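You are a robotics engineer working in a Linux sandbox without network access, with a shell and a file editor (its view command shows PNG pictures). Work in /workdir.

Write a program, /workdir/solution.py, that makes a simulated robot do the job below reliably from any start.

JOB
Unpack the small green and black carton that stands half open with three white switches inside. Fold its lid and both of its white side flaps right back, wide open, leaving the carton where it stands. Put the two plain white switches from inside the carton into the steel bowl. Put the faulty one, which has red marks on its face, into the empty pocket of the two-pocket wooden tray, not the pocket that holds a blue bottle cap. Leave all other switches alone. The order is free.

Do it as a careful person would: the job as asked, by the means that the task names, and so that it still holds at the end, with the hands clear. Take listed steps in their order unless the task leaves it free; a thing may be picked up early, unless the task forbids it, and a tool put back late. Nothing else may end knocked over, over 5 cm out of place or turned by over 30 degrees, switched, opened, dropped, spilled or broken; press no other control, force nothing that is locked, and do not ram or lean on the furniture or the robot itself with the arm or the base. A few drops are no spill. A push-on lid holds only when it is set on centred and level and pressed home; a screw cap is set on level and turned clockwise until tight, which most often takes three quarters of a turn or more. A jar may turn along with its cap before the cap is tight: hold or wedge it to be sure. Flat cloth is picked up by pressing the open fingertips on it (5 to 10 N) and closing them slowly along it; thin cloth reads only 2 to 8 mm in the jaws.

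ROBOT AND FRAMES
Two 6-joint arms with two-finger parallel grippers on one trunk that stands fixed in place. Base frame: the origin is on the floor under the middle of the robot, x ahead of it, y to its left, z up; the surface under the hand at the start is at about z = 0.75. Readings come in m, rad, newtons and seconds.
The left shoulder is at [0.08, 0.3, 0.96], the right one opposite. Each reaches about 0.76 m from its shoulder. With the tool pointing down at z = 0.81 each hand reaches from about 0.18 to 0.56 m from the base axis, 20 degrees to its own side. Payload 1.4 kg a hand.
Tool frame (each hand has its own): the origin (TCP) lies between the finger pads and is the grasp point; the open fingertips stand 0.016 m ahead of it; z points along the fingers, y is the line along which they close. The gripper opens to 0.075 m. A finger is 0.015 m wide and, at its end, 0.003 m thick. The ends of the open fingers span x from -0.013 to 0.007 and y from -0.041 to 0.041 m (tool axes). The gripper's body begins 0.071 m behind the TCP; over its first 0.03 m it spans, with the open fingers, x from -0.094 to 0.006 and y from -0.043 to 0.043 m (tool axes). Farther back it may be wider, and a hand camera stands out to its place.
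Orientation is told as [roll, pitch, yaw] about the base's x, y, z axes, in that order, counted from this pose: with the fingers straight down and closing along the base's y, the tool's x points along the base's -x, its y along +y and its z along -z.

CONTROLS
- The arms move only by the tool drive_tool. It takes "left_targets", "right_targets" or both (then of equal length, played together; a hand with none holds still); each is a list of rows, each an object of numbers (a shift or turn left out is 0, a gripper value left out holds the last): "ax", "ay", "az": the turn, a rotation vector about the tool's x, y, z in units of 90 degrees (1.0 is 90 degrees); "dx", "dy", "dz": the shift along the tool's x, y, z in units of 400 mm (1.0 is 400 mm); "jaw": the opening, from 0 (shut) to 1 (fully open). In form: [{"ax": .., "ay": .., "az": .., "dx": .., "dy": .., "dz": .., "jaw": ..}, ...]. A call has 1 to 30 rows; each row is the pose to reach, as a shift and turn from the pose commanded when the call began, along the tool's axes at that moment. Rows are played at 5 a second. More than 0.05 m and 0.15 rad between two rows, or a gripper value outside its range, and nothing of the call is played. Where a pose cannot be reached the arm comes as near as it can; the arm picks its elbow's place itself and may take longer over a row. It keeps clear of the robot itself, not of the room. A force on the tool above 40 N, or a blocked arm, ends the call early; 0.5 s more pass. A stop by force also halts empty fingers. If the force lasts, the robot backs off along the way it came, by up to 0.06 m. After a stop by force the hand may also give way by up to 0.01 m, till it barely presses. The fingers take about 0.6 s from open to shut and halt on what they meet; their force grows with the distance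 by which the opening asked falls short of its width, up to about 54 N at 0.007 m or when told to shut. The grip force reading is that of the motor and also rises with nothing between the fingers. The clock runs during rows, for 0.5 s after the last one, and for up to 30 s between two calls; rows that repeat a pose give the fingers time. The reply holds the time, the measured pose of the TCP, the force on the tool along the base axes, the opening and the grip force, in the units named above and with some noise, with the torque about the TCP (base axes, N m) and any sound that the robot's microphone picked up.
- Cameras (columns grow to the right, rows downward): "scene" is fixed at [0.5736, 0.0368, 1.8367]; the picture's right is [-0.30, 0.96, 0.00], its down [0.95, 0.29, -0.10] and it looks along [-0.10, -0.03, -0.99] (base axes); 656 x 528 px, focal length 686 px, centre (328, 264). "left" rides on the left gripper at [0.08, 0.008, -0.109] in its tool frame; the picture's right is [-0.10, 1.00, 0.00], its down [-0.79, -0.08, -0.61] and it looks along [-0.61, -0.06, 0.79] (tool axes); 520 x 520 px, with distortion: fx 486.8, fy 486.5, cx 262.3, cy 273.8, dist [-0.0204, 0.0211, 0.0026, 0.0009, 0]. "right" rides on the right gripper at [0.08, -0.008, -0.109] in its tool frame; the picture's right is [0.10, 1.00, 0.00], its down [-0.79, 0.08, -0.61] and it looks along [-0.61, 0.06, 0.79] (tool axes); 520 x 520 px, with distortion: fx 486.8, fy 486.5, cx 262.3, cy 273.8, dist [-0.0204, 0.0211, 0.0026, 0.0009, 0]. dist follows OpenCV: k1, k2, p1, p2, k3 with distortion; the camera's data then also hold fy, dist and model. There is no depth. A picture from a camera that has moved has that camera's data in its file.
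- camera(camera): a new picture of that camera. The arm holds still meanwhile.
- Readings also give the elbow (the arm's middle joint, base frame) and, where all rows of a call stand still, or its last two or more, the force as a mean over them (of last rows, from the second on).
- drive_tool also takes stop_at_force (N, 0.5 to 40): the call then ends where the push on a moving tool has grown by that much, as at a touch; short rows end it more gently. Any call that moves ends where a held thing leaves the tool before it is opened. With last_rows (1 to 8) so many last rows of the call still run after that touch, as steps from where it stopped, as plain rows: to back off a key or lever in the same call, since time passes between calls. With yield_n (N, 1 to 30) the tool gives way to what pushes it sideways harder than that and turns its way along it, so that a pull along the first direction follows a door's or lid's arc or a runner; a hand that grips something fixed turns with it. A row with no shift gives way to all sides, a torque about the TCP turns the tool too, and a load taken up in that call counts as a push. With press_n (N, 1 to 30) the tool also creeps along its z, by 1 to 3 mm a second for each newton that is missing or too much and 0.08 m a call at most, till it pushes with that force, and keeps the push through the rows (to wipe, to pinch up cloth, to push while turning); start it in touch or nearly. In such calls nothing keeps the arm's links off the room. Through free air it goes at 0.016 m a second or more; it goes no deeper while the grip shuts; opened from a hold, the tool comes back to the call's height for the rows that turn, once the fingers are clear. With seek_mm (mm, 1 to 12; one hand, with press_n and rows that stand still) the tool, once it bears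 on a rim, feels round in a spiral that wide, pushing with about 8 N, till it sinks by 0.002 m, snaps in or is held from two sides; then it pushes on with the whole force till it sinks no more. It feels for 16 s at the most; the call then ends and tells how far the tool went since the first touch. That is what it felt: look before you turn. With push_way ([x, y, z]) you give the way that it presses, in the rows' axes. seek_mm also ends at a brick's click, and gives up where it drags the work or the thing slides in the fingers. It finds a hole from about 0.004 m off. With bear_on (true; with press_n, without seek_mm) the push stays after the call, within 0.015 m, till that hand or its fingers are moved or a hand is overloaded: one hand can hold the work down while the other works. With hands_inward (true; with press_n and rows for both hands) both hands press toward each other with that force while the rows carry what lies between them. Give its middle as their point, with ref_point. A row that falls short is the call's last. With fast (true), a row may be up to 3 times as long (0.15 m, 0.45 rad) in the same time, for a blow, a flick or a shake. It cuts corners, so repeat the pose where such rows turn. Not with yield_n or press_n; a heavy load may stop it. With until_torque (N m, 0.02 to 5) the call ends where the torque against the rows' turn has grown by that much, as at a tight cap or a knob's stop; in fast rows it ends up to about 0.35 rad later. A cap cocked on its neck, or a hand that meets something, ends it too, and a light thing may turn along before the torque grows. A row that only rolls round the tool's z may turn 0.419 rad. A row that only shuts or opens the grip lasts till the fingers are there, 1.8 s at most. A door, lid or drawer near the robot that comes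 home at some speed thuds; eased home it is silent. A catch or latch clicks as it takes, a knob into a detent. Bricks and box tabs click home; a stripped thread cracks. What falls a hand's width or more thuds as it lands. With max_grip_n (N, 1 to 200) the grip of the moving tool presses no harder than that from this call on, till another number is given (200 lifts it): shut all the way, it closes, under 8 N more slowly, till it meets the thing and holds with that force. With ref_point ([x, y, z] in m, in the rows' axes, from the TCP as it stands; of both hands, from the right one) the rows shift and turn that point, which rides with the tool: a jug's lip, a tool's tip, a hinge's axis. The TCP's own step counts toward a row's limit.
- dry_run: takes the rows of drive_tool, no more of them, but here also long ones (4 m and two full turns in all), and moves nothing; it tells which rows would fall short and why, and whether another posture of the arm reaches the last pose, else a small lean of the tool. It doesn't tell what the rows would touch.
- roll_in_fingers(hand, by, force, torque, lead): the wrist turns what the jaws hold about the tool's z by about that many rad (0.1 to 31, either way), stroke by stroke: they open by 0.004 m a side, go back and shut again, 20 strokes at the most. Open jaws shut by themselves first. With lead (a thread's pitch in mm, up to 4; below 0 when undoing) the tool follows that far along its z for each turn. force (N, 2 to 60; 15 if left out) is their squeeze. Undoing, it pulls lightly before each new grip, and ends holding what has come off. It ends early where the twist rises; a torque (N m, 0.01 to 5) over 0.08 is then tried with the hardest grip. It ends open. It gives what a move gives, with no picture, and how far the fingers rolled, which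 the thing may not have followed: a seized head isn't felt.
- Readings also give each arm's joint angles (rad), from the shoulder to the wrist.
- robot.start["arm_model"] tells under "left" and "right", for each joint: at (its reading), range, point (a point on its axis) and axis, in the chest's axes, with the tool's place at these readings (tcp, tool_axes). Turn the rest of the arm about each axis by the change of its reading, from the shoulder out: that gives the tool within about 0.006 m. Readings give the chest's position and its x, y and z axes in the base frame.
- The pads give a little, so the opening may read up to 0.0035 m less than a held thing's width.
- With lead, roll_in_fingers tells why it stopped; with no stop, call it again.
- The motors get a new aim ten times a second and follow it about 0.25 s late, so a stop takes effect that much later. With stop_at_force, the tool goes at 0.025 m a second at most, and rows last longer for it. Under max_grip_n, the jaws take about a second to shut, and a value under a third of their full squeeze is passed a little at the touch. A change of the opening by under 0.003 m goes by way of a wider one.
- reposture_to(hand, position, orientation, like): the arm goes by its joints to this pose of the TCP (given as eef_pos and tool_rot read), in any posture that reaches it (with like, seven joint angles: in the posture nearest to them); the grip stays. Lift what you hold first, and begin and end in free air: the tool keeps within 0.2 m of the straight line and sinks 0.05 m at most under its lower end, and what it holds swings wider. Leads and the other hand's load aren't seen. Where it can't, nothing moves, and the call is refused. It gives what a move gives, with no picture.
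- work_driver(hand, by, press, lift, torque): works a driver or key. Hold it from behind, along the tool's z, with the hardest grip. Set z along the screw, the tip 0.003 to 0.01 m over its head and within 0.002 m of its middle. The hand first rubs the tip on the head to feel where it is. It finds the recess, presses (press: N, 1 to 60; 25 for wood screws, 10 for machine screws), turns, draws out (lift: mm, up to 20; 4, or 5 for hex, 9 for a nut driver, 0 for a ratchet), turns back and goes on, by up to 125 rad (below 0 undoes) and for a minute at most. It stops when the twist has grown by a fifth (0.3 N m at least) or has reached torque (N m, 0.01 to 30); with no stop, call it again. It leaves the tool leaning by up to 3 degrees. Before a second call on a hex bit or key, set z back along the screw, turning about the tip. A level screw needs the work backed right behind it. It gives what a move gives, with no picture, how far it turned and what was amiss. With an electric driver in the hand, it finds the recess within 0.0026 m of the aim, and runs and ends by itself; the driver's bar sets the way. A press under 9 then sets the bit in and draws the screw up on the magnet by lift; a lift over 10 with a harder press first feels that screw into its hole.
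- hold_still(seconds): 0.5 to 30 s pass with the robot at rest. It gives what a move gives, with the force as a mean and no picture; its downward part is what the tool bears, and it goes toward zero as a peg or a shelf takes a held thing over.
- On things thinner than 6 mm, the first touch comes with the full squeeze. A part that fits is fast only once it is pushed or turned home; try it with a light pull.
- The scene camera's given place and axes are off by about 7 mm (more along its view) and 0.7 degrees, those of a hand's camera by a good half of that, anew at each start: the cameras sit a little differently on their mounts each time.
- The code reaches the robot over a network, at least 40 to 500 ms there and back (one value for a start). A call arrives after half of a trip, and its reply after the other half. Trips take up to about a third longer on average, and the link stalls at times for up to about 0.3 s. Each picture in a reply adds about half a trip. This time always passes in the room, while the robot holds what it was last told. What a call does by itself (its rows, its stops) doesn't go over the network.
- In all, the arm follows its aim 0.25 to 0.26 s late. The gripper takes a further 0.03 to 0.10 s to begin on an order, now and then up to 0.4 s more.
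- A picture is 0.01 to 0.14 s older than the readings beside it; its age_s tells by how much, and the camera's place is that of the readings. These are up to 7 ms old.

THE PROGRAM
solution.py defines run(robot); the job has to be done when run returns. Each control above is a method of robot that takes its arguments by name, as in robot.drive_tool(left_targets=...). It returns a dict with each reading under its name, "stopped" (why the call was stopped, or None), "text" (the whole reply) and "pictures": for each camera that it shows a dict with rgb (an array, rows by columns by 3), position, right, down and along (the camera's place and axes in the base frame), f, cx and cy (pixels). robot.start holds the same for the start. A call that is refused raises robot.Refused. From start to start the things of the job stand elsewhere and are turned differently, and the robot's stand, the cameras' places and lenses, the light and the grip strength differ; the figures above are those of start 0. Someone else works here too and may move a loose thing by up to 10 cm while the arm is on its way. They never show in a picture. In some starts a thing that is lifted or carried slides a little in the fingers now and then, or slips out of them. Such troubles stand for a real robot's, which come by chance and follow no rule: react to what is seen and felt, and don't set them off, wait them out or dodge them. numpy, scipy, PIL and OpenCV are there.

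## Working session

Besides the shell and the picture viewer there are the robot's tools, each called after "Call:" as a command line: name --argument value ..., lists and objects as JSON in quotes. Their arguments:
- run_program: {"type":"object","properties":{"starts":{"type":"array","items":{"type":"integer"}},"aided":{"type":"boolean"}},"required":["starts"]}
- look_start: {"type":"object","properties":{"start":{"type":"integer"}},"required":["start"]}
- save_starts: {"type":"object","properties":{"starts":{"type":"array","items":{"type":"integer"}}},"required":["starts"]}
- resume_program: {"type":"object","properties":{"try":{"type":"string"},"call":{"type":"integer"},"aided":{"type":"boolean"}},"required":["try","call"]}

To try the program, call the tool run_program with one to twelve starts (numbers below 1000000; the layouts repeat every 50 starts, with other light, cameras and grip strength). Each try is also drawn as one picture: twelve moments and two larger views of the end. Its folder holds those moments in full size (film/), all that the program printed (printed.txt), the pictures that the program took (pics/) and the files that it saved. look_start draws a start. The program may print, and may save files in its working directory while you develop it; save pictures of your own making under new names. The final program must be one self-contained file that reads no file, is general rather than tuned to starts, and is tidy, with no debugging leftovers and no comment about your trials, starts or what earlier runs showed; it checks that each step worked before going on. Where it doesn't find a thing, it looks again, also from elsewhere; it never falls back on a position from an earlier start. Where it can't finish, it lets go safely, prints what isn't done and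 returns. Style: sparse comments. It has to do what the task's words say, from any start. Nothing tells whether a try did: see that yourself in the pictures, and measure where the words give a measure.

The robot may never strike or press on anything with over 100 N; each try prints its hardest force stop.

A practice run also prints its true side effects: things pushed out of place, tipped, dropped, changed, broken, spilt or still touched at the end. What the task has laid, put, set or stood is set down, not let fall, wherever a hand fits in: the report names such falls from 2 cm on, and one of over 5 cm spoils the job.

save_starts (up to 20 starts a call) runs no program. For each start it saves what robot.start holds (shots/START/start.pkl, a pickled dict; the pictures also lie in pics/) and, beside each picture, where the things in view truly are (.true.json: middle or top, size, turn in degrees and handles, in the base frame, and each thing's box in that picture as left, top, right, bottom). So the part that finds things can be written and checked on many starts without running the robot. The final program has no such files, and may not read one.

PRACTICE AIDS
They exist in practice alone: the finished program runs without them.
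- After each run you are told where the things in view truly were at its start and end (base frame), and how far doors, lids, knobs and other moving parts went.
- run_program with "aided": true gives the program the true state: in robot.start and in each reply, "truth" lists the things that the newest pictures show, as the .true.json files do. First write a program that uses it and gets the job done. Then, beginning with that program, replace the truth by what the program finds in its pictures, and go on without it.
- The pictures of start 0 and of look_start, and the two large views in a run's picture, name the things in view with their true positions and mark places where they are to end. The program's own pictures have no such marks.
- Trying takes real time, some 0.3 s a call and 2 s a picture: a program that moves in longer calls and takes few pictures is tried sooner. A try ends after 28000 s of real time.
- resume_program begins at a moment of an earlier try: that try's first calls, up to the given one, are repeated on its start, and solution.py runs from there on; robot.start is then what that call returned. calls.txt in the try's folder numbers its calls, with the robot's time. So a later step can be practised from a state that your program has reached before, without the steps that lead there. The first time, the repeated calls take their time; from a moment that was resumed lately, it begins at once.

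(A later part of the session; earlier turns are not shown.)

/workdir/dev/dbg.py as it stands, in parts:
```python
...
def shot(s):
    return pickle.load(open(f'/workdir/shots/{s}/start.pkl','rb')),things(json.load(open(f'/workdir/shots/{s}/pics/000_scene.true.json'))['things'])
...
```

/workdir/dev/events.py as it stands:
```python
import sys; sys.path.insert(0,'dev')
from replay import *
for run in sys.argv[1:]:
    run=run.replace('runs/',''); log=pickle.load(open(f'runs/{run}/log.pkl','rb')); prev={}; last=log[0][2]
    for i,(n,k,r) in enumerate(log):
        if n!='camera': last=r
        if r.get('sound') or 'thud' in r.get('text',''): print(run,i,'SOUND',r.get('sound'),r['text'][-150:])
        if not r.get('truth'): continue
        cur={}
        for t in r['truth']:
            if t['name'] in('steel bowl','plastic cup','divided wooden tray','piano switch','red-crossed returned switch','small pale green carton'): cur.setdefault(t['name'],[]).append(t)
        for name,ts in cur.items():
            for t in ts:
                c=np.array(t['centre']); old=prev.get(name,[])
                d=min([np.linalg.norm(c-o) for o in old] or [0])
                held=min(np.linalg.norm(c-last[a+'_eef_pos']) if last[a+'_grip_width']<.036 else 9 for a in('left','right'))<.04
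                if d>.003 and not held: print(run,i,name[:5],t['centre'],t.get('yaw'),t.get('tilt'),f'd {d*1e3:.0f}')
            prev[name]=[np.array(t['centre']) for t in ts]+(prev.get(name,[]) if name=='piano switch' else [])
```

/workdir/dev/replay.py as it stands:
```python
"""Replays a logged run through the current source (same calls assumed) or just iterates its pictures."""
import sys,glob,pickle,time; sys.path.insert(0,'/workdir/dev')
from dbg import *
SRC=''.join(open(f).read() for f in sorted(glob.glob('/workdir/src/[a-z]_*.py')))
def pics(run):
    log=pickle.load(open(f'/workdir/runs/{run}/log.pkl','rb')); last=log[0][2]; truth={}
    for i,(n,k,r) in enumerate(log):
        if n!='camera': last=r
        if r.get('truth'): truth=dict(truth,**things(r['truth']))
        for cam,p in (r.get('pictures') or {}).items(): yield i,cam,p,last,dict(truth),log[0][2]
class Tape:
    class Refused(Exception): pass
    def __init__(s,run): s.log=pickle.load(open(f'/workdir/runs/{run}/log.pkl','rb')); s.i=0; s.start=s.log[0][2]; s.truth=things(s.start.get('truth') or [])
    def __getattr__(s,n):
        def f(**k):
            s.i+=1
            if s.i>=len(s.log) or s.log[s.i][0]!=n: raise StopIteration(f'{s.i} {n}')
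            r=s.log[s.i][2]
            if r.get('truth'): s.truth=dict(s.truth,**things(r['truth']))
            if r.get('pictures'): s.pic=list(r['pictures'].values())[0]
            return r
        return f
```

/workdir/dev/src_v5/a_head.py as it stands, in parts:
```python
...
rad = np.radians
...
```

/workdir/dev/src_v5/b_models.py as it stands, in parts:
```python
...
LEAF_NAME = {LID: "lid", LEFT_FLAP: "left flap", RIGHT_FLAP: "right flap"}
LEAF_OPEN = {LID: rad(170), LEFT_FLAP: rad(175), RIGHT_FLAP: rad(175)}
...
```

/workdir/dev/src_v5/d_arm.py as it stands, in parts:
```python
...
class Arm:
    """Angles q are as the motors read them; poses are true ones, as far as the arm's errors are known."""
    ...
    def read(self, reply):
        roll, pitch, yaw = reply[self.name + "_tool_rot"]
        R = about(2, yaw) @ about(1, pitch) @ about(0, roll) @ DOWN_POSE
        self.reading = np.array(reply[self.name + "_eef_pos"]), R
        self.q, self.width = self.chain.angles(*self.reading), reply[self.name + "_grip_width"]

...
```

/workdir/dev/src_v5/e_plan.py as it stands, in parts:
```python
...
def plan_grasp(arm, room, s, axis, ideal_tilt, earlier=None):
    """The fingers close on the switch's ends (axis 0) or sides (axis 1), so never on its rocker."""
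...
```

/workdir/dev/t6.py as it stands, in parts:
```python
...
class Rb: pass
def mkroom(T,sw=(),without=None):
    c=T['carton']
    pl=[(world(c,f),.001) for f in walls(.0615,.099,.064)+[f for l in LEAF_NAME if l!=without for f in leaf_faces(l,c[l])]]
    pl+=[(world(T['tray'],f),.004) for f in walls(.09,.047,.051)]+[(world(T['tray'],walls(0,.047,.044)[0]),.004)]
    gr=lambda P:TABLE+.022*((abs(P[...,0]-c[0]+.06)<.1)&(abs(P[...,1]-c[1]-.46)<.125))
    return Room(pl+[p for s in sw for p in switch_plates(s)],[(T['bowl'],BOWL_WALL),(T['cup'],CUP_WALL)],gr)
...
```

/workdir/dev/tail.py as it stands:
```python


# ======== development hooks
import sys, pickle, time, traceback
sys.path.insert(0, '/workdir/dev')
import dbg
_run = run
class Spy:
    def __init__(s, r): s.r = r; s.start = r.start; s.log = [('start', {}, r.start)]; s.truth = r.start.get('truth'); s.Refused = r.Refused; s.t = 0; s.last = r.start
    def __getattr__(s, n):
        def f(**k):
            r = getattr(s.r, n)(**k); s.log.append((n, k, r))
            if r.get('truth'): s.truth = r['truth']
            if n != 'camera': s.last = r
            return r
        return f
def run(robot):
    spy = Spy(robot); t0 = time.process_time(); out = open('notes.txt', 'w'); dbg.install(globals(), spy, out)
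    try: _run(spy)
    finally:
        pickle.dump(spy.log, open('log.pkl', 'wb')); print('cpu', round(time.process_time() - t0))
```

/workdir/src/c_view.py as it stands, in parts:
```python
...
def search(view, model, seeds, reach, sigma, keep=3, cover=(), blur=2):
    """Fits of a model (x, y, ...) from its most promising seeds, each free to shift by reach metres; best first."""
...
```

Call:
run_program --starts '[218,219,222]' --aided true

```text
start 218: the program ran to its end; ended at 1447 s after 388 calls; force stops 0; side effects: returned switch was dropped, not set down; red-crossed returned switch was let fall 8 cm into its place; picture: runs/031_start218/film.png
truly, at the start (base frame, m): small pale green carton lid middle [0.566, -0.015, 0.885], turned to 86.1 degrees (shut 0.0, open 170.0); small pale green carton left flap middle [0.517, 0.07, 0.842], turned to 64.9 degrees (shut 0.0, open 175.0); small pale green carton right flap middle [0.517, -0.1, 0.842], turned to 64.9 degrees (shut 0.0, open 175.0); red-crossed returned switch middle [0.51, -0.015, 0.76], turned 180.0 degrees; divided wooden tray near part top [0.514, -0.275, 0.755], turned -180.0 degrees; piano switch middle [0.51, 0.035, 0.76], turned 180.0 degrees; steel bowl middle [0.581, 0.245, 0.773], turned 165.0 degrees; piano switch middle [0.51, -0.065, 0.76], turned 180.0 degrees; blue bottle cap middle [0.422, -0.275, 0.763], turned -180.0 degrees; plastic cup middle [0.39, 0.215, 0.788], turned -180.0 degrees; divided wooden tray middle [0.47, -0.275, 0.777], turned -180.0 degrees; kitchen scale middle [0.45, 0.445, 0.759], turned -180.0 degrees; kitchen scale tare button middle [0.395, 0.531, 0.769], slid to -0.0 (shut 0.0, open 0.002); piano switch rocker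 middle [0.51, -0.065, 0.771], turned to 0.0 degrees (shut 0.0, open 10.0); yellow duster middle [0.575, -0.504, 0.757], its own corners [[0.681, -0.428, 0.751], [0.46, -0.41, 0.753], [0.469, -0.586, 0.751], [0.653, -0.604, 0.751]], 67% lying open; piano switch rocker middle [0.51, 0.035, 0.771], turned to 0.0 degrees (shut 0.0, open 10.0)
truly, at the end (base frame, m): small pale green carton lid middle [0.641, -0.015, 0.83], turned to 169.3 degrees (shut 0.0, open 170.0); small pale green carton left flap middle [0.517, 0.116, 0.816], turned to 175.0 degrees (shut 0.0, open 175.0); small pale green carton right flap middle [0.517, -0.147, 0.816], turned to 175.0 degrees (shut 0.0, open 175.0); red-crossed returned switch middle [0.527, -0.095, 0.765], turned -176.0 degrees; divided wooden tray near part top [0.514, -0.275, 0.755], turned -180.0 degrees; piano switch middle [0.584, 0.229, 0.765], turned 177.0 degrees; steel bowl middle [0.581, 0.245, 0.773], turned 166.0 degrees; piano switch middle [0.587, 0.261, 0.767], turned 163.0 degrees; kitchen scale tare button middle [0.395, 0.531, 0.769], slid to -0.0 (shut 0.0, open 0.002); kitchen scale middle [0.45, 0.445, 0.759], turned -180.0 degrees; blue bottle cap middle [0.422, -0.275, 0.763], turned -180.0 degrees; plastic cup middle [0.39, 0.215, 0.788], turned -180.0 degrees; divided wooden tray middle [0.47, -0.275, 0.777], turned -180.0 degrees; yellow duster middle [0.575, -0.504, 0.757], its own corners [[0.681, -0.428, 0.751], [0.46, -0.41, 0.753], [0.469, -0.586, 0.751], [0.653, -0.604, 0.751]], 67% lying open; piano switch rocker middle [0.587, 0.263, 0.777], turned to 0.0 degrees (shut 0.0, open 10.0); piano switch rocker middle [0.584, 0.229, 0.776], turned to 0.0 degrees (shut 0.0, open 10.0)
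truly, parts that move: small pale green carton lid turns from 0 (shut) to 170 (open) degrees: 86.1 at the start, 86.1 to 169.3 on the way, 169.3 at the end; small pale green carton left flap turns from 0 (shut) to 175 (open) degrees: 64.9 at the start, 64.9 to 175 on the way, 175 at the end; small pale green carton right flap turns from 0 (shut) to 175 (open) degrees: 64.9 at the start, 64.9 to 175 on the way, 175 at the end; kitchen scale tare button slides from 0 (shut) to 2 (open) mm: -0 at the start, -0 to -0 on the way, -0 at the end; piano switch rocker turns from 0 (shut) to 10 (open) degrees: 0 at the start, 0 to 0 on the way, 0 at the end; piano switch rocker turns from 0 (shut) to 10 (open) degrees: 0 at the start, 0 to 0 on the way, 0 at the end; piano switch rocker turns from 0 (shut) to 10 (open) degrees: 0 at the start, 0 to 0 on the way, 0 at the end; piano switch rocker turns from 0 (shut) to 10 (open) degrees: -0 at the start, -0 to -0 on the way, -0 at the end
drop hook
Looking again: the switch has left the fingers
Looking again: something is under the fingers
Looking again: something is under the fingers
drop hook
Looking again: the switch has left the fingers
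Looking again: no safe way to grasp the switch
Looking again: no safe way to grasp the switch
Looking again: something is under the fingers
Looking again: something is under the fingers
Looking again: the switch has moved
Looking again: the right hand doesn't see the carton where it was
Looking again: the fingers missed the switch
Looking again: the switch has moved
Looking again: the fingers missed the switch
Looking again: the fingers missed the switch
Looking again: the switch has moved
Looking again: the switch has moved
Looking again: the right hand doesn't see the carton where it was
Looking again: the fingers missed the switch
Not done: the tray holds 0 of 1 switches
cpu 611

start 219: the program ran to its end; ended at 983 s after 228 calls; force stops 0; side effects: returned switch was dropped, not set down; red-crossed returned switch was let fall 8 cm into its place; picture: runs/031_start219/film.png
truly, at the start (base frame, m): small pale green carton lid middle [0.578, 0.03, 0.885], turned to 86.1 degrees (shut 0.0, open 170.0); small pale green carton left flap middle [0.529, 0.115, 0.842], turned to 64.9 degrees (shut 0.0, open 175.0); small pale green carton right flap middle [0.529, -0.055, 0.842], turned to 64.9 degrees (shut 0.0, open 175.0); red-crossed returned switch middle [0.522, 0.03, 0.76], turned 180.0 degrees; divided wooden tray near part top [0.526, -0.23, 0.755], turned -180.0 degrees; piano switch middle [0.522, 0.08, 0.76], turned 180.0 degrees; steel bowl middle [0.654, 0.238, 0.773], turned -127.0 degrees; piano switch middle [0.522, -0.02, 0.76], turned 180.0 degrees; plastic cup middle [0.402, 0.26, 0.788], turned -180.0 degrees; blue bottle cap middle [0.434, -0.23, 0.763], turned -180.0 degrees; divided wooden tray middle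 [0.482, -0.23, 0.777], turned -180.0 degrees; kitchen scale middle [0.462, 0.49, 0.759], turned 180.0 degrees; piano switch rocker middle [0.522, 0.08, 0.771], turned to 0.0 degrees (shut 0.0, open 10.0); yellow duster middle [0.625, -0.404, 0.757], its own corners [[0.731, -0.328, 0.751], [0.51, -0.31, 0.753], [0.519, -0.486, 0.751], [0.703, -0.504, 0.751]], 67% lying open; kitchen scale tare button middle [0.407, 0.576, 0.769], slid to -0.0 (shut 0.0, open 0.002); piano switch rocker middle [0.522, 0.03, 0.771], turned to 0.0 degrees (shut 0.0, open 10.0)
truly, at the end (base frame, m): small pale green carton lid middle [0.648, 0.023, 0.829], turned to 170.0 degrees (shut 0.0, open 170.0); small pale green carton left flap middle [0.51, 0.139, 0.816], turned to 175.0 degrees (shut 0.0, open 175.0); small pale green carton right flap middle [0.541, -0.122, 0.816], turned to 175.0 degrees (shut 0.0, open 175.0); red-crossed returned switch middle [0.519, -0.077, 0.76], turned -173.0 degrees; divided wooden tray near part top [0.526, -0.23, 0.755], turned -180.0 degrees; piano switch middle [0.652, 0.222, 0.765], turned 169.0 degrees; steel bowl middle [0.654, 0.238, 0.773], turned -127.0 degrees; piano switch middle [0.662, 0.261, 0.769], turned 147.0 degrees; plastic cup middle [0.402, 0.26, 0.788], turned -180.0 degrees; kitchen scale middle [0.462, 0.49, 0.759], turned 180.0 degrees; kitchen scale tare button middle [0.407, 0.576, 0.769], slid to -0.0 (shut 0.0, open 0.002); blue bottle cap middle [0.434, -0.23, 0.763], turned -180.0 degrees; divided wooden tray middle [0.482, -0.23, 0.777], turned -180.0 degrees; yellow duster middle [0.625, -0.404, 0.757], its own corners [[0.731, -0.328, 0.751], [0.51, -0.31, 0.753], [0.519, -0.486, 0.751], [0.703, -0.504, 0.751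]], 67% lying open
truly, parts that move: small pale green carton lid turns from 0 (shut) to 170 (open) degrees: 86.1 at the start, 86.1 to 170 on the way, 170 at the end; small pale green carton left flap turns from 0 (shut) to 175 (open) degrees: 64.9 at the start, 64.9 to 175 on the way, 175 at the end; small pale green carton right flap turns from 0 (shut) to 175 (open) degrees: 64.9 at the start, 64.9 to 175 on the way, 175 at the end; piano switch rocker turns from 0 (shut) to 10 (open) degrees: 0 at the start, 0 to 0 on the way, 0 at the end; kitchen scale tare button slides from 0 (shut) to 2 (open) mm: -0 at the start, -0 to -0 on the way, -0 at the end; piano switch rocker turns from 0 (shut) to 10 (open) degrees: 0 at the start, 0 to 0 on the way, 0 at the end; piano switch rocker turns from 0 (shut) to 10 (open) degrees: 0 at the start, 0 to 0 on the way, 0 at the end; piano switch rocker turns from 0 (shut) to 10 (open) degrees: 0 at the start, 0 to 0 on the way, 0 at the end
drop hook
Looking again: the switch has left the fingers
Looking again: the switch has moved
drop hook
Looking again: the switch has left the fingers
Looking again: no safe way to grasp the switch
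Looking again: no safe way to grasp the switch
Looking again: no safe way to grasp the switch
Looking again: no safe way to grasp the switch
Looking again: no safe way to grasp the switch
Looking again: the fingers missed the switch
Looking again: no safe way to grasp the switch
Looking again: no safe way to grasp the switch
Looking again: no safe way to grasp the switch
Looking again: no safe way to grasp the switch
Looking again: no safe way to grasp the switch
Looking again: no safe way to grasp the switch
Looking again: no safe way to grasp the switch
Looking again: no safe way to grasp the switch
Looking again: no safe way to grasp the switch
Not done: the tray holds 0 of 1 switches
cpu 526

start 222: the program ran to its end; ended at 366 s after 158 calls; force stops 0; side effects: none; picture: runs/031_start222/film.png
truly, at the start (base frame, m): small pale green carton lid middle [0.612, -0.02, 0.885], turned to 86.1 degrees (shut 0.0, open 170.0); small pale green carton left flap middle [0.563, 0.065, 0.842], turned to 64.9 degrees (shut 0.0, open 175.0); small pale green carton right flap middle [0.563, -0.105, 0.842], turned to 64.9 degrees (shut 0.0, open 175.0); red-crossed returned switch middle [0.556, -0.02, 0.76], turned 180.0 degrees; divided wooden tray near part top [0.56, -0.28, 0.755], turned -180.0 degrees; piano switch middle [0.556, 0.03, 0.76], turned 180.0 degrees; steel bowl middle [0.654, 0.187, 0.773], turned 95.0 degrees; piano switch middle [0.556, -0.07, 0.76], turned 180.0 degrees; blue bottle cap middle [0.468, -0.28, 0.763], turned -180.0 degrees; plastic cup middle [0.436, 0.21, 0.788], turned -180.0 degrees; divided wooden tray middle [0.516, -0.28, 0.777], turned -180.0 degrees; kitchen scale middle [0.496, 0.44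, 0.759], turned 180.0 degrees; yellow duster middle [0.575, -0.454, 0.757], its own corners [[0.681, -0.378, 0.751], [0.46, -0.36, 0.753], [0.469, -0.536, 0.751], [0.653, -0.554, 0.751]], 67% lying open; piano switch rocker middle [0.556, -0.07, 0.771], turned to 0.0 degrees (shut 0.0, open 10.0); piano switch rocker middle [0.556, 0.03, 0.771], turned to 0.0 degrees (shut 0.0, open 10.0); piano switch rocker middle [0.556, -0.02, 0.771], turned to 0.0 degrees (shut 0.0, open 10.0)
truly, at the end (base frame, m): small pale green carton lid middle [0.687, -0.021, 0.829], turned to 170.0 degrees (shut 0.0, open 170.0); small pale green carton left flap middle [0.562, 0.11, 0.816], turned to 175.0 degrees (shut 0.0, open 175.0); small pale green carton right flap middle [0.563, -0.153, 0.816], turned to 173.9 degrees (shut 0.0, open 175.0); red-crossed returned switch middle [0.567, -0.278, 0.767], turned 138.0 degrees; divided wooden tray near part top [0.561, -0.281, 0.755], turned 180.0 degrees; piano switch middle [0.646, 0.171, 0.765], turned 155.0 degrees; steel bowl middle [0.654, 0.187, 0.773], turned 94.0 degrees; piano switch middle [0.659, 0.204, 0.767], turned 178.0 degrees; blue bottle cap middle [0.47, -0.28, 0.763], turned 180.0 degrees; kitchen scale middle [0.496, 0.44, 0.759], turned 180.0 degrees; plastic cup middle [0.436, 0.21, 0.788], turned -180.0 degrees; divided wooden tray middle [0.518, -0.28, 0.777], turned 180.0 degrees; piano switch rocker middle [0.56, -0.286, 0.769], turned to 0.0 degrees (shut 0.0, open 10.0); yellow duster middle [0.575, -0.454, 0.757], its own corners [[0.681, -0.378, 0.751], [0.46, -0.36, 0.753], [0.469, -0.536, 0.751], [0.653, -0.554, 0.751]], 67% lying open
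truly, parts that move: small pale green carton lid turns from 0 (shut) to 170 (open) degrees: 86.1 at the start, 86.1 to 170 on the way, 170 at the end; small pale green carton left flap turns from 0 (shut) to 175 (open) degrees: 64.9 at the start, 64.9 to 175 on the way, 175 at the end; small pale green carton right flap turns from 0 (shut) to 175 (open) degrees: 64.9 at the start, 64.9 to 173.9 on the way, 173.9 at the end; piano switch rocker turns from 0 (shut) to 10 (open) degrees: 0 at the start, 0 to 0 on the way, 0 at the end; piano switch rocker turns from 0 (shut) to 10 (open) degrees: 0 at the start, 0 to 0 on the way, 0 at the end; piano switch rocker turns from 0 (shut) to 10 (open) degrees: 0 at the start, 0 to 0 on the way, 0 at the end; piano switch rocker turns from 0 (shut) to 10 (open) degrees: 0 at the start, 0 to 0 on the way, 0 at the end; piano switch rocker turns from 0 (shut) to 10 (open) degrees: -0 at the start, -0 to -0 on the way, 0 at the end
drop hook
Looking again: the switch has left the fingers
drop hook
Looking again: the switch has left the fingers
Done.
cpu 66
```

```bash
cd /workdir; tail -3 solution.py; for s in 218 219; do echo == $s; grep -E ">>>|switches|at switch|close" runs/031_start$s/notes.txt | sed -E "s/\('pia'[^)]*\),? ?//g" | cut -c1-210 | head -48; done
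```

```text
    try: spy.job = JobClass(spy); spy.job.run()
    finally: pickle.dump(spy.log, open('log.pkl', 'wb')); print('cpu', round(time.process_time() - t0))
DROPS = 2; JobClass = Job
== 218
[37 t113] switches [(0.94, 1.0, [519.6, -65.8, 760.5], [1.4, 0.0]), (0.91, 1.0, [519.2, -15.8, 760.5], [0.2, 0.0]), (0.88, 1.0, [519.3, 34.0, 760.5], [0.2, 0.0])] [('red', [0.51, -0.015, 0.76], 180.0, 0), ]
[39 t121] close 0.9 1.0 moved [-1.3, -0.3, 0.0] 0.2 [0.0, 0.0] red 0.271
[41 t126] close 0.72 0.81 moved [0.1, 0.4, 0.0] -0.2 [0.0, 0.0] red 0
[43 t129] close 0.7 0.71 moved [0.4, -0.1, 0.0] 0.0 [0.0, 0.0] red 0
[45 t132] close 0.69 0.39 moved [-0.5, -0.0, 0.0] -0.3 [0.0, 0.0] red 0
[47 t136] at switch right cost 0.0 gap 8.5 tilt 27 elbow 52 miss [-0.2, -0.4, -0.7] F [-4.5, -5.0, 1.0] w 0.0439 
[49 t141] >>> drop hook
[53 t149] >>> Looking again: the switch has left the fingers
[55 t154] switches [(0.91, 1.0, [519.1, 34.1, 760.5], [179.1, 0.0]), (0.88, 1.0, [519.3, -60.8, 760.5], [-1.0, 0.0])] [('red', [0.512, -0.086, 0.764], 179.0, 180), ]
[56 t154] switches [(0.91, 1.0, [519.2, 34.1, 760.5], [0.3, 0.0]), (0.88, 1.0, [519.2, -61.4, 758.5], [-1.3, 0.0]), (0.45, 0.89, [460.9, 20.0, 761.5], [89.8, 180.0]), (0.72, 0.64, [507.0, 74.7, 764.0], [0.3, -8
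[58 t169] close 0.74 1.0 moved [0.1, 0.3, 0.5] 1.2 [-0.2, 0.1] red 0.001
[60 t174] close 0.83 0.72 moved [0.6, -0.2, 0.0] -0.2 [-0.2, 0.1] red 0
[62 t177] close 0.83 0.59 moved [0.2, 0.1, 0.0] -0.5 [-0.2, 0.1] red 0
[64 t180] close 0.96 0.18 moved [0.3, 0.0, 0.0] -0.1 [-0.2, 0.1] red 0
[65 t183] at switch left cost 0.3 gap 8.0 tilt 31 elbow 32 miss [-5.5, 4.0, -15.0] F [-5.6, 5.3, 2.5] w 0.0438 
[65 t183] >>> Looking again: something is under the fingers
[68 t193] switches [(0.92, 1.0, [519.5, -60.9, 760.5], [-1.1, 0.0]), (0.91, 1.0, [519.3, 34.0, 760.5], [0.4, 0.0]), (0.31, 1.0, [515.0, -92.3, 760.5], [0.6, 0.0])] [('red', [0.515, -0.088, 0.764], 179.0, 180), 
[69 t193] switches [(0.92, 1.0, [519.4, -61.4, 758.5], [-0.9, 0.0]), (0.91, 1.0, [519.2, 34.0, 760.5], [0.3, 0.0]), (0.39, 1.0, [514.7, -84.7, 762.0], [152.1, 80.0]), (0.4, 0.8, [525.5, -112.6, 762.0], [0.8, -8
[71 t209] close 0.76 0.97 moved [-0.7, 0.5, 1.0] 0.7 [0.3, 0.3] red 0.001
[73 t214] close 0.89 0.74 moved [0.4, -0.2, 0.0] -0.1 [0.3, 0.3] red 0
[75 t217] close 0.8 0.7 moved [1.2, -0.1, 0.0] -0.2 [0.3, 0.3] red 0
[77 t220] close 1.0 0.18 moved [0.3, -0.3, 0.0] 0.6 [0.3, 0.3] red 0
[78 t223] at switch left cost 0.3 gap 8.0 tilt 32 elbow 34 miss [-3.2, 3.4, -14.7] F [-3.3, 3.5, 3.0] w 0.0441 
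[78 t223] >>> Looking again: something is under the fingers
[81 t233] switches [(0.91, 1.0, [519.2, 34.1, 760.5], [178.9, 0.0]), (0.91, 1.0, [519.7, -61.2, 760.5], [0.8, 0.0]), (0.41, 1.0, [517.1, -90.8, 760.5], [-1.1, 0.0])] [('red', [0.517, -0.09, 0.764], 179.0, 180),
[82 t233] switches [(0.91, 1.0, [519.6, -61.5, 758.5], [-0.9, 0.0]), (0.9, 1.0, [519.1, 33.9, 760.5], [0.4, 0.0]), (0.47, 0.84, [526.3, -92.0, 761.5], [0.2, 180.0]), (0.43, 0.74, [549.5, -101.1, 762.0], [88.9, 
[84 t248] close 0.9 1.0 moved [-1.7, 0.3, 0.2] -0.3 [0.5, 0.2] red -0.001
[86 t253] close 0.87 0.78 moved [0.3, -0.3, 0.0] 0.2 [0.5, 0.2] red 0
[88 t257] close 0.79 0.76 moved [-0.3, -0.6, 0.0] 0.2 [0.5, 0.2] red 0
[90 t259] close 0.83 0.55 moved [-0.8, -0.9, 0.0] 0.4 [0.5, 0.2] red 0
[92 t264] at switch left cost 0.4 gap 7.8 tilt 26 elbow 53 miss [-0.4, 0.6, -0.2] F [-3.3, 1.5, 1.5] w 0.0441 
[93 t265] >>> drop hook
[95 t270] >>> Looking again: the switch has left the fingers
[97 t276] switches [(0.99, 1.0, [518.4, 43.8, 760.5], [6.9, 0.0]), (0.91, 1.0, [519.6, -61.0, 760.5], [-0.9, 0.0]), (0.44, 1.0, [516.8, -91.1, 760.5], [-0.6, 0.0])] [('red', [0.517, -0.09, 0.764], 179.0, 180), 
[98 t276] switches [(0.99, 1.0, [518.4, 43.8, 760.5], [6.9, 0.0]), (0.91, 1.0, [519.6, -61.6, 758.5], [-1.0, 0.0]), (0.67, 0.64, [521.2, 74.5, 762.0], [0.4, -80.0]), (0.4, 0.74, [549.5, -101.6, 762.0], [88.7, 8
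[100 t292] >>> Looking again: no safe way to grasp the switch
[102 t298] switches [(0.99, 1.0, [518.7, 43.9, 760.5], [6.8, 0.0]), (0.91, 1.0, [519.6, -61.0, 760.5], [-1.0, 0.0]), (0.41, 1.0, [533.5, -90.3, 760.5], [2.4, 0.0])] [('red', [0.517, -0.09, 0.764], 179.0, 180), 
[103 t298] switches [(0.98, 1.0, [518.3, 43.5, 758.5], [6.9, 0.0]), (0.91, 1.0, [519.5, -61.6, 758.5], [-1.0, 0.0]), (0.71, 0.64, [531.4, 74.8, 762.0], [0.4, -80.0]), (0.3, 1.0, [528.4, -94.8, 762.0], [1.1, 80.
[105 t314] >>> Looking again: no safe way to grasp the switch
[107 t320] switches [(0.98, 1.0, [518.6, 43.9, 760.5], [6.8, 0.0]), (0.91, 1.0, [519.6, -61.0, 760.5], [-0.9, 0.0]), (0.44, 1.0, [534.1, -90.9, 760.5], [1.7, 0.0])] [('red', [0.517, -0.09, 0.764], 179.0, 180), 
[108 t320] switches [(0.99, 1.0, [518.4, 43.6, 758.5], [6.9, 0.0]), (0.91, 1.0, [519.5, -61.6, 758.5], [-1.0, 0.0]), (0.73, 0.64, [531.6, 74.8, 762.0], [0.7, -80.0]), (0.43, 0.74, [549.4, -101.1, 762.0], [88.8,
[110 t336] close 0.92 1.0 moved [-0.2, -0.1, 0.1] 0.3 [-0.2, -0.4] red 0.0
[112 t341] close 0.88 0.78 moved [0.5, -0.1, 0.0] -0.2 [-0.2, -0.4] red 0
[114 t344] close 0.85 0.57 moved [0.7, -0.1, 0.0] -0.1 [-0.2, -0.4] red 0
[116 t347] close 0.96 0.19 moved [0.9, -0.0, 0.0] -0.9 [-0.2, -0.4] red 0
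[118 t351] at switch left cost 9.8 gap 6.1 tilt 27 elbow 58 miss [-1.5, 0.8, -0.8] F [-2.8, 2.3, 1.5] w 0.0438 
[132 t379] close 0.94 1.0 moved [-4.6, 3.9, 0.1] 6.5 [0.3, 0.5] red 0.0
[134 t384] switches [(0.91, 1.0, [519.6, -61.1, 760.5], [0.6, 0.0]), (0.43, 1.0, [533.2, -90.4, 760.5], [2.3, 0.0])] [('red', [0.517, -0.09, 0.764], 179.0, 180), ]
== 219
[36 t106] switches [(1.0, 1.0, [508.4, -18.8, 760.5], [-0.3, 0.0]), (0.99, 1.0, [508.6, 30.7, 760.5], [-1.2, 0.0]), (0.98, 1.0, [509.2, 79.9, 760.5], [-0.7, 0.0])] [('red', [0.522, 0.03, 0.76], 180.0, 0), ]
[38 t114] close 0.86 1.0 moved [-0.4, -0.3, 0.0] 0.9 [0.0, 0.0] red 0.249
[40 t118] close 0.63 0.72 moved [0.6, 0.0, 0.0] -0.0 [0.0, 0.0] red 0
[42 t121] close 0.54 0.77 moved [0.4, 0.2, 0.0] -0.1 [0.0, 0.0] red 0
[44 t124] close 0.7 0.52 moved [-0.4, 0.3, 0.0] -0.1 [0.0, 0.0] red 0
[46 t127] at switch right cost 0.0 gap 8.4 tilt 27 elbow 35 miss [0.3, 0.4, 0.0] F [-1.9, -1.4, 2.8] w 0.0441 
[48 t132] >>> drop hook
[52 t140] >>> Looking again: the switch has left the fingers
[54 t145] switches [(0.99, 1.0, [509.1, 79.9, 760.5], [0.9, 0.0]), (0.91, 1.0, [508.4, -17.7, 760.5], [-1.0, 0.0]), (0.33, 1.0, [531.6, -48.0, 760.5], [1.7, 0.0])] [('red', [0.533, -0.058, 0.765], -180.0, 81), 
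[55 t145] switches [(0.99, 1.0, [509.0, 79.9, 760.5], [0.8, 0.0]), (0.94, 1.0, [507.9, -17.9, 758.5], [-1.4, 0.0]), (0.57, 1.0, [519.7, -46.3, 764.0], [-0.6, 80.0]), (0.23, 0.59, [538.0, -64.2, 762.0], [90.0, -
[57 t159] close 0.49 1.0 moved [-4.7, 0.5, 3.1] 0.6 [-1.2, 80.9] red None
[59 t165] close 0.79 0.71 moved [11.4, 1.9, 0.0] 0.8 [-1.2, 80.9] red 0
[59 t165] >>> Looking again: the switch has moved
[61 t171] switches [(0.99, 1.0, [509.1, 79.8, 760.5], [0.8, 0.0]), (0.97, 1.0, [508.6, -17.7, 760.5], [-1.3, 0.0]), (0.36, 1.0, [517.3, -49.3, 760.5], [-1.2, 0.0])] [('red', [0.533, -0.058, 0.765], -180.0, 81),
[62 t171] switches [(0.99, 1.0, [509.0, 79.8, 760.5], [0.8, 0.0]), (0.91, 1.0, [508.5, -17.7, 760.5], [-1.1, 0.0]), (0.61, 1.0, [519.3, -46.4, 764.0], [-0.6, 80.0]), (0.46, 0.48, [561.8, -64.4, 762.0], [86.2, 8
[64 t186] close 0.47 1.0 moved [-5.3, -8.1, 3.3] -1.2 [2.4, -77.7] red None
[66 t192] close 0.41 0.98 moved [1.8, 1.8, 0.0] -0.8 [2.4, -77.7] red 0
[68 t195] close 0.42 0.98 moved [1.8, 2.2, 0.0] -1.0 [2.4, -77.7] red 0
[70 t197] close 0.36 0.98 moved [1.9, 2.8, 0.0] -1.6 [2.4, -77.7] red 0
[72 t201] at switch left cost 16.4 gap 5.2 tilt 29 elbow 32 miss [-0.5, 0.6, 0.4] F [-6.9, 4.8, 1.0] w 0.0746 
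[74 t206] >>> drop hook
[76 t210] >>> Looking again: the switch has left the fingers
[78 t215] switches [(0.99, 1.0, [508.3, -17.9, 760.5], [177.3, 0.0]), (0.94, 1.0, [509.0, 79.8, 760.5], [178.1, 0.0]), (0.7, 1.0, [501.9, -53.5, 760.5], [0.0, 0.0])] [('red', [0.516, -0.055, 0.76], 180.0, 0), ]
[79 t215] switches [(0.99, 1.0, [508.2, -18.2, 758.5], [-1.2, 0.0]), (0.94, 1.0, [509.1, 79.8, 760.5], [-0.1, 0.0]), (0.69, 1.0, [501.6, -53.8, 758.5], [-0.3, 0.0]), (0.52, 0.76, [448.4, -51.3, 761.5], [88.7, 1
[81 t232] close 0.55 0.91 moved [-6.9, 19.3, 4.6] -0.5 [-0.1, -88.1] red None
[81 t232] >>> Looking again: no safe way to grasp the switch
[83 t239] switches [(0.99, 1.0, [508.3, -17.9, 760.5], [177.1, 0.0]), (0.94, 1.0, [509.0, 79.9, 760.5], [178.3, 0.0]), (0.69, 1.0, [501.7, -53.5, 760.5], [-0.4, 0.0])] [('red', [0.516, -0.055, 0.76], 180.0, 0),
[84 t239] switches [(0.98, 1.0, [508.2, -17.9, 760.5], [177.1, 0.0]), (0.94, 1.0, [508.9, 79.8, 760.5], [178.2, 0.0]), (0.69, 1.0, [501.6, -53.8, 758.5], [-0.2, 0.0]), (0.47, 0.63, [444.9, -45.6, 762.0], [89.6,
[86 t258] close 0.61 0.83 moved [-0.4, 0.8, 1.8] 0.1 [0.6, 0.8] red 0.254
[86 t258] >>> Looking again: no safe way to grasp the switch
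[88 t266] switches [(0.99, 1.0, [508.4, -18.0, 760.5], [-1.2, 0.0]), (0.94, 1.0, [508.9, 79.8, 760.5], [178.2, 0.0]), (0.69, 1.0, [501.8, -53.4, 760.5], [-0.3, 0.0])] [('red', [0.516, -0.055, 0.76], 180.0, 0), 
[89 t266] switches [(0.99, 1.0, [508.4, -18.0, 760.5], [-1.2, 0.0]), (0.94, 1.0, [508.9, 79.7, 760.5], [178.4, 0.0]), (0.69, 1.0, [501.5, -53.7, 758.5], [-0.2, 0.0]), (0.47, 0.63, [444.9, -45.6, 762.0], [89.6, 
[91 t280] close 0.95 1.0 moved [-0.0, 0.8, -0.7] 1.2 [-0.2, -0.1] red -0.0
[93 t284] close 0.9 0.75 moved [0.4, -0.1, 0.0] 0.0 [-0.2, -0.1] red 0
[95 t287] close 0.86 0.74 moved [0.3, -0.3, 0.0] -0.0 [-0.2, -0.1] red 0
[97 t290] close 0.75 0.48 moved [0.2, -0.3, 0.0] 0.2 [-0.2, -0.1] red 0
[98 t293] at switch left cost 0.5 gap 7.7 tilt 29 elbow 68 miss [-0.0, -0.7, -1.2] F [-3.6, 1.3, 0.9] w 0.044 
[112 t318] close 0.85 1.0 moved [0.2, 1.5, 0.2] -5.8 [0.0, -0.3] red -0.002
[114 t324] switches [(0.97, 1.0, [508.2, -17.9, 760.5], [177.2, 0.0]), (0.69, 1.0, [501.8, -53.5, 760.5], [-0.5, 0.0]), (0.28, 1.0, [524.3, -2.8, 760.5], [87.1, 0.0])] [('red', [0.516, -0.055, 0.76], 180.0, 0),
[115 t324] switches [(0.97, 1.0, [508.2, -18.0, 760.5], [-1.4, 0.0]), (0.69, 1.0, [501.6, -53.8, 758.5], [-0.3, 0.0]), (0.57, 0.82, [621.7, 193.5, 762.0], [164.6, -80.0]), (0.5, 0.71, [646.5, 188.5, 762.0], [-5
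[117 t340] close 0.92 1.0 moved [-1.6, 0.8, 0.9] 0.2 [0.8, -0.1] red 0.001
[119 t345] close 0.88 0.61 moved [-0.6, 0.1, 0.0] 0.1 [0.8, -0.1] red 0
[121 t347] close 0.84 0.72 moved [-0.5, -0.0, 0.0] -0.2 [0.8, -0.1] red 0
[123 t350] close 0.71 0.39 moved [-1.0, 0.3, 0.0] -0.2 [0.8, -0.1] red 0
[125 t354] at switch left cost 15.5 gap 3.7 tilt 33 elbow 66 miss [-0.6, 0.7, 0.6] F [-4.2, 2.8, 1.4] w 0.0441 
[139 t381] close 0.8 1.0 moved [5.5, 0.0, 1.2] -0.5 [-0.2, 20.0] red -0.003
[141 t386] switches [(0.69, 1.0, [501.7, -51.3, 760.5], [-0.4, 0.0]), (0.31, 1.0, [482.8, 69.2, 760.5], [0.6, 0.0]), (0.28, 1.0, [520.8, -32.5, 760.5], [77.5, 0.0]), (0.24, 0.91, [467.1, -6.2, 760.5], [0.0, 0.0
[142 t386] switches [(0.69, 1.0, [501.5, -51.6, 758.5], [-0.8, 0.0]), (0.57, 0.82, [621.2, 193.7, 762.0], [163.9, -80.0]), (0.55, 0.71, [644.9, 189.1, 762.0], [-3.0, 80.0]), (0.5, 0.71, [674.4, 277.7, 762.0], [
```

```bash
cd /workdir; python3 dev/events.py runs/031_start218 runs/031_start219 | cut -c1-120 | grep -v SOUND | head -40
```

```text
031_start218 50 red-c [0.512, -0.086, 0.764] 179.0 180 d 98
031_start218 50 piano [0.51, -0.06, 0.76] 179.0 0 d 5
031_start218 65 red-c [0.518, -0.091, 0.764] 179.0 180 d 8
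031_start218 66 red-c [0.515, -0.088, 0.764] 179.0 180 d 4
031_start218 78 red-c [0.519, -0.092, 0.764] 179.0 179 d 6
031_start218 94 piano [0.51, 0.045, 0.76] -173.0 0 d 10
031_start218 144 red-c [0.522, -0.094, 0.764] 178.0 172 d 6
031_start218 157 red-c [0.525, -0.097, 0.764] 176.0 172 d 4
031_start219 49 red-c [0.533, -0.058, 0.765] -180.0 81 d 109
031_start219 73 red-c [0.529, -0.056, 0.764] 179.0 79 d 5
031_start219 74 red-c [0.528, -0.055, 0.835] 179.0 82 d 71
031_start219 75 red-c [0.516, -0.055, 0.76] 180.0 0 d 76
031_start219 168 red-c [0.521, -0.077, 0.76] -174.0 0 d 25
031_start219 168 small [0.522, 0.008, 0.782] -84.0 0 d 22
```

```bash
cd /workdir; cat > dev/moves.py <<'E'
"""Switch places (carton frame, mm) seen by the scene camera that differ from the three usual ones."""
import re,glob,ast,numpy as np
for f in sorted(glob.glob('/workdir/runs/*/notes.txt')):
    t=open(f).read()
    if 'drop hook' in t or 'switches [' not in t: continue
    rows=[]
    for l in t.splitlines():
        m=re.search(r'switches (\[.*?\)\]) \[',l)
        if m:
            try: rows.append([r for r in ast.literal_eval(m.group(1)) if r[0]*r[1]>.6])
            except Exception: pass
    if not rows or len(rows[0])!=3 or not isinstance(rows[0][0][2],list): continue
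    c=np.mean([r[2][:2] for r in rows[0]],0); seen=[np.array(r[2][:2])-c for r in rows[0]]; out=[]
    for row in rows[1:]:
        for r in row:
            p=np.array(r[2][:2])-c
            if min(np.linalg.norm(p-s) for s in seen)>6 and not(abs(p[0]+115)<20 and abs(p[1]-50)<20):
                seen.append(p); a=np.radians(r[3][0]); hx=29*abs(np.cos(a))+13.5*abs(np.sin(a)); hy=29*abs(np.sin(a))+13.5*abs(np.cos(a))
                out.append(f'at {p.round().astype(int).tolist()} yaw {(r[3][0]+90)%180-90:.0f} wall gaps {60.5-abs(p[0])-hx:.0f},{98-abs(p[1])-hy:.0f} others {[(np.array(o[2][:2])-c).round().astype(int).tolist() for o in row if o is not r]}')
    if out: print(f.split('/')[-2],*out,sep='  ')
E
python3 dev/moves.py; cat dev/t18.py | head -40
```

```text
"""Grasp plans for randomly moved switches."""
import sys,time,glob; sys.path.insert(0,'dev')
from t6 import *
rng=np.random.default_rng(int(sys.argv[1]))
def poly(s): return (rect(.029,.0135,0)@about(2,s[2]).T+[s[0],s[1],0])
for k in range(int(sys.argv[2])):
    n=rng.integers(50); d,T=shot(n); rb=Rb(); rb.start=d; L,Rr=Arm(rb,'left'),Arm(rb,'right'); c=T['carton']; c[3:]=[LEAF_OPEN[l] for l in LEAF_NAME]
    T.setdefault('cup',np.r_[c[:2]+[-.12,.23],0]); T.setdefault('tray',np.r_[c[:2]+[-.04,-.26],0]); T['tray'][2]=0
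    ys=[[0,.05,-.05],[.05,-.05],[.05,-.05],[-.05]][rng.integers(4)]
    sw=[np.array([c[0],c[1]+y,0,.7605,0,0]) for y in ys]
    while True:
        a,r=rng.uniform(0,6.28),rng.uniform(.03,.1); s=sw[0]+[r*np.cos(a),r*np.sin(a),rad(rng.uniform(-10,10)),0,0,0]
        P=poly(s)-[c[0],c[1],0]; wall=min(.0605-abs(P[:,0]).max(),.098-abs(P[:,1]).max())
        E=np.concatenate([span(poly(s)[i-1],poly(s)[i],12) for i in range(4)])
        nb=min([np.maximum(abs(E[:,0]-o[0])-.029,abs(E[:,1]-o[1])-.0135).min() for o in sw[1:]]+[1])
        if wall>.003 and nb>.003: break
    sw[0]=s; o=[f'{n} {len(sw)} rel {((s-c)[:2]*1e3).round()} wall {wall*1e3:.0f} nb {min(nb*1e3,99):.0f}']
    for i,w in enumerate(sw):
        ps=[plan_grasp(a,mkroom(T,[x for x in sw if x is not w]),w,ax,rad(32)) for a in (L,Rr) for ax in (0,1)]
        b=min(ps,key=lambda p:p.cost); o+=[f'ax{b.axis} '+desc(b)+f' as{b.x[4]*1e3:.0f} ln{np.degrees(b.x[1]):.0f}']
    print(*o,sep=' | ',flush=True)Traceback (most recent call last):
  File "/workdir/dev/moves.py", line 18, in <module>
    seen.append(p); a=np.radians(r[3][0]); hx=29*abs(np.cos(a))+13.5*abs(np.sin(a)); hy=29*abs(np.sin(a))+13.5*abs(np.cos(a))
                                 ~~~~^^^
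TypeError: 'float' object is not subscriptable
```

```bash
cd /workdir; sed -i 's/seen.append(p); a=np.radians(r\[3\]\[0\])/seen.append(p); r=(*r[:3],np.atleast_1d(r[3])); a=np.radians(r[3][0])/' dev/moves.py; python3 dev/moves.py | cut -c1-260
```

```text
016_start204  at [-8, -4] yaw 3 wall gaps 23,79 others [[-8, -4], [-1, -49]]
016_start209  at [-11, -10] yaw -4 wall gaps 20,73 others [[-11, -10], [0, -50]]
016_start210  at [3, -7] yaw 2 wall gaps 28,77 others [[0, -50], [3, -7]]
020_start224  at [19, -3] yaw -8 wall gaps 11,78 others [[0, 50], [19, -3]]
020_start227  at [-12, -43] yaw -0 wall gaps 20,42 others [[-12, -43]]
020_start230  at [3, -15] yaw 4 wall gaps 28,68 others [[0, -50], [3, -15]]  at [-2, -8] yaw 11 wall gaps 28,71 others [[0, -50], [-2, -8]]
022_start258  at [146, 243] yaw -16 wall gaps -117,-166 others [[146, 243], [8, -311]]  at [8, -311] yaw 0 wall gaps 23,-227 others [[146, 243], [8, -311]]
028_start5003  at [-19, -15] yaw -6 wall gaps 12,67 others [[0, -51], [-19, -15]]
030_start352  at [18, 3] yaw -5 wall gaps 13,79 others [[18, 3]]
030_start361  at [3, 7] yaw -3 wall gaps 28,76 others [[0, 50], [3, 7]]
030_start371  at [4, 5] yaw -1 wall gaps 28,79 others [[-1, 50], [4, 5]]
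```

```bash
cd /workdir; sed -n 1,22p dev/t6.py | cut -c1-220; cat > dev/t26.py <<'E'
"""Grasp feasibility along the carton's walls for two openings."""
import sys,time; sys.path.insert(0,'dev')
import t6
from t6 import *
for n in (19,3):
  d,T=shot(n); rb=Rb(); rb.start=d; L,Rr=Arm(rb,'left'),Arm(rb,'right'); c=T['carton']; c[3:]=[LEAF_OPEN[l] for l in LEAF_NAME]
  T.setdefault('cup',np.r_[c[:2]+[-.12,.23],0]); T.setdefault('tray',np.r_[c[:2]+[-.04,-.26],0]); T['tray'][2]=0
  for x,y,yaw in [(0,-84,0),(-6,-84,0),(6,-84,0),(-12,-84,0),(14,-84,0),(0,84,0),(-8,84,0),(0,-78,0),(20,-80,0),(-30,0,0),(30,0,0),(-46,0,90),(46,0,90),(0,-68,90)]:
    s=np.array([c[0]+x/1e3,c[1]+y/1e3,rad(yaw),.7605,0,0]); o=f'{n} {x,y,yaw}'
    for op in (.0085,.004):
        t6.GRASP_OPENING=op; t0=time.time()
        ps=[plan_grasp(a,mkroom(T,[]),s,ax,rad(32)) for a in (L,Rr) for ax in (0,1)]
        b=min(ps,key=lambda p:p.cost); o+=f' | ax{b.axis} {b.arm.name[0]} cost {b.cost:.0f} gap {b.gap*1e3:.1f} x {np.degrees(b.x[:3]).round().astype(int).tolist()} {(b.x[3:5]*1e3).round().astype(int).tolist()}'
    print(o,f'{time.time()-t0:.1f}s',flush=True)
E
python3 dev/t26.py
```

```text
import sys,time,glob; sys.path.insert(0,'dev')
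from dbg import *
for f in sorted(glob.glob('src/[a-e]_*.py')): exec(open(f).read())
class Rb: pass
def mkroom(T,sw=(),without=None):
    c=T['carton']
    pl=[(world(c,f),.001) for f in walls(.0615,.099,.064)+[f for l in LEAF_NAME if l!=without for f in leaf_faces(l,c[l])]]
    pl+=[(world(T['tray'],f),.004) for f in walls(.09,.047,.051)]+[(world(T['tray'],walls(0,.047,.044)[0]),.004)]
    gr=lambda P:TABLE+.022*((abs(P[...,0]-c[0]+.06)<.1)&(abs(P[...,1]-c[1]-.46)<.125))
    return Room(pl+[p for s in sw for p in switch_plates(s)],[(T['bowl'],BOWL_WALL),(T['cup'],CUP_WALL)],gr)
def desc(p):
    q=p.q if p.q.ndim==1 else p.q[-1]; R=p.arm.pose(q)[1]
    return f"{'' if p.safe else '!'}{p.arm.name[0]} c{p.cost:.0f} g{p.gap*1e3:.1f} t{np.degrees(np.arccos(-R[2,2])):.0f} e{np.degrees(q[2]):.0f}"+(f" ypb{np.degrees(p.x[[0,3,4]]).round().astype(int).tolist()} {(p.x[1:3]*
if __name__=='__main__':
  mode=sys.argv[1]
  for s in map(int,sys.argv[2:]):
    d,T=shot(s); rb=Rb(); rb.start=d; L,Rr=Arm(rb,'left'),Arm(rb,'right'); c=T['carton']; t0=time.time()
    T.setdefault('cup',np.r_[c[:2]+[-.12,.23],0]); T.setdefault('tray',np.r_[c[:2]+[-.04,-.26],0]); T['tray'][2]=0
    o=[f'{s} {c[:2].round(2)} b{(T["bowl"]-c[:3])[:2].round(2)}']
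    for leaf,arms in ((LEFT_FLAP,[L]),(RIGHT_FLAP,[Rr]),(LID,[L,Rr])):
        if 'p' in mode: o+=[desc(plan_push(a,mkroom(T,without=leaf),c,leaf,.002)) for a in arms]
        c[leaf]=LEAF_OPEN[leaf]
19 (0, -84, 0) | ax0 r cost 26 gap 3.1 x [14, -2, 0] [-9, 2] | ax0 r cost 27 gap 4.0 x [12, -2, 0] [-9, 0] 2.5s
19 (-6, -84, 0) | ax1 r cost 33 gap 0.3 x [38, -6, 0] [12, -1] | ax0 l cost 31 gap 2.2 x [39, -4, 0] [2, 0] 2.5s
19 (6, -84, 0) | ax0 r cost 25 gap 3.3 x [13, -4, -1] [-8, -1] | ax0 l cost 25 gap 3.9 x [30, 4, 0] [-3, 0] 1.8s
19 (-12, -84, 0) | ax1 r cost 31 gap 0.3 x [35, 2, -2] [-3, -1] | ax0 l cost 36 gap 2.1 x [44, -9, 0] [2, 0] 2.2s
19 (14, -84, 0) | ax0 r cost 26 gap 3.8 x [14, -9, -2] [-8, -2] | ax0 l cost 26 gap 3.9 x [27, 9, 0] [-5, 0] 1.8s
19 (0, 84, 0) | ax0 l cost 26 gap 2.9 x [14, 1, 0] [9, 1] | ax0 l cost 25 gap 4.0 x [10, 0, 0] [9, 0] 1.7s
19 (-8, 84, 0) | ax0 l cost 25 gap 3.5 x [13, -5, 0] [8, 1] | ax0 l cost 26 gap 3.8 x [11, -5, -1] [9, 0] 1.8s
19 (0, -78, 0) | ax0 r cost 24 gap 2.6 x [17, -1, 0] [-7, 1] | ax0 r cost 22 gap 3.9 x [17, 0, 0] [-9, 0] 1.7s
19 (20, -80, 0) | ax0 r cost 32 gap 2.5 x [20, -13, -3] [-9, -2] | ax0 l cost 30 gap 3.9 x [27, 15, 1] [-2, 0] 1.7s
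19 (-30, 0, 0) | ax1 l cost 1 gap 7.6 x [24, 0, 0] [8, 0] | ax1 r cost 7 gap 4.0 x [24, 0, 0] [9, 0] 1.5s
19 (30, 0, 0) | ax1 l cost 0 gap 8.5 x [32, 0, 0] [5, 0] | ax1 l cost 6 gap 4.0 x [33, 0, 0] [5, 0] 1.7s
19 (-46, 0, 90) | ax1 r cost 2 gap 6.5 x [25, 1, 0] [3, 2] | ax0 l cost 24 gap 4.0 x [11, -2, 0] [9, 0] 1.7s
19 (46, 0, 90) | ax0 l cost 11 gap 7.7 x [35, 0, 0] [1, 0] | ax0 l cost 16 gap 4.0 x [35, 0, 0] [1, 0] 1.9s
19 (0, -68, 90) | ax1 l cost 0 gap 7.8 x [32, 2, 1] [-7, 1] | ax1 l cost 6 gap 4.0 x [31, 3, 0] [-6, 0] 2.1s
3 (0, -84, 0) | ax1 r cost 31 gap 0.3 x [38, -5, -1] [10, 0] | ax1 r cost 41 gap -0.1 x [36, 6, 0] [5, 0] 1.4s
3 (-6, -84, 0) | ax1 r cost 33 gap 0.0 x [36, 4, 0] [5, -1] | ax1 r cost 41 gap -0.1 x [36, 6, 0] [8, 0] 1.6s
3 (6, -84, 0) | ax1 r cost 32 gap 0.3 x [38, -5, -1] [0, -1] | ax1 r cost 41 gap -0.1 x [36, 6, 0] [8, 0] 1.5s
3 (-12, -84, 0) | ax1 r cost 33 gap 0.2 x [35, 3, -1] [-3, -1] | ax1 r cost 41 gap -0.1 x [36, 6, 0] [5, 0] 2.0s
3 (14, -84, 0) | ax1 r cost 33 gap 0.0 x [36, 4, -1] [8, 0] | ax1 r cost 41 gap -0.1 x [36, 6, 0] [6, 0] 2.0s
3 (0, 84, 0) | ax1 r cost 36 gap -0.0 x [44, 4, 1] [3, 1] | ax1 l cost 43 gap -0.2 x [37, -6, 0] [-2, 0] 2.1s
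3 (-8, 84, 0) | ax1 r cost 34 gap 0.2 x [42, 3, 0] [2, -1] | ax1 l cost 41 gap -0.0 x [35, -5, 0] [0, 0] 2.2s
3 (0, -78, 0) | ax1 r cost 35 gap -0.1 x [36, 6, -2] [3, -1] | ax1 r cost 46 gap -0.7 x [33, 3, 0] [5, 0] 2.0s
3 (20, -80, 0) | ax1 r cost 32 gap 0.2 x [37, -5, 3] [5, 0] | ax1 r cost 43 gap -0.3 x [36, -5, 0] [2, 0] 2.1s
3 (-30, 0, 0) | ax1 r cost 3 gap 7.3 x [29, 3, 2] [13, 0] | ax1 r cost 9 gap 3.9 x [30, 2, 0] [15, 0] 2.0s
3 (30, 0, 0) | ax1 r cost 2 gap 7.9 x [41, 2, 1] [6, 0] | ax1 r cost 7 gap 4.0 x [42, 1, 0] [6, 0] 1.7s
3 (-46, 0, 90) | ax1 r cost 4 gap 6.1 x [28, -6, -2] [3, 2] | ax1 r cost 30 gap 1.8 x [28, -5, 0] [4, 2] 2.1s
3 (46, 0, 90) | ax0 r cost 13 gap 7.8 x [45, 2, 0] [2, 0] | ax0 r cost 19 gap 4.0 x [45, 1, 0] [2, 0] 1.9s
3 (0, -68, 90) | ax1 r cost 24 gap 2.4 x [22, -13, 0] [5, -1] | ax1 r cost 22 gap 4.0 x [33, -12, 0] [18, 0] 1.5s
```

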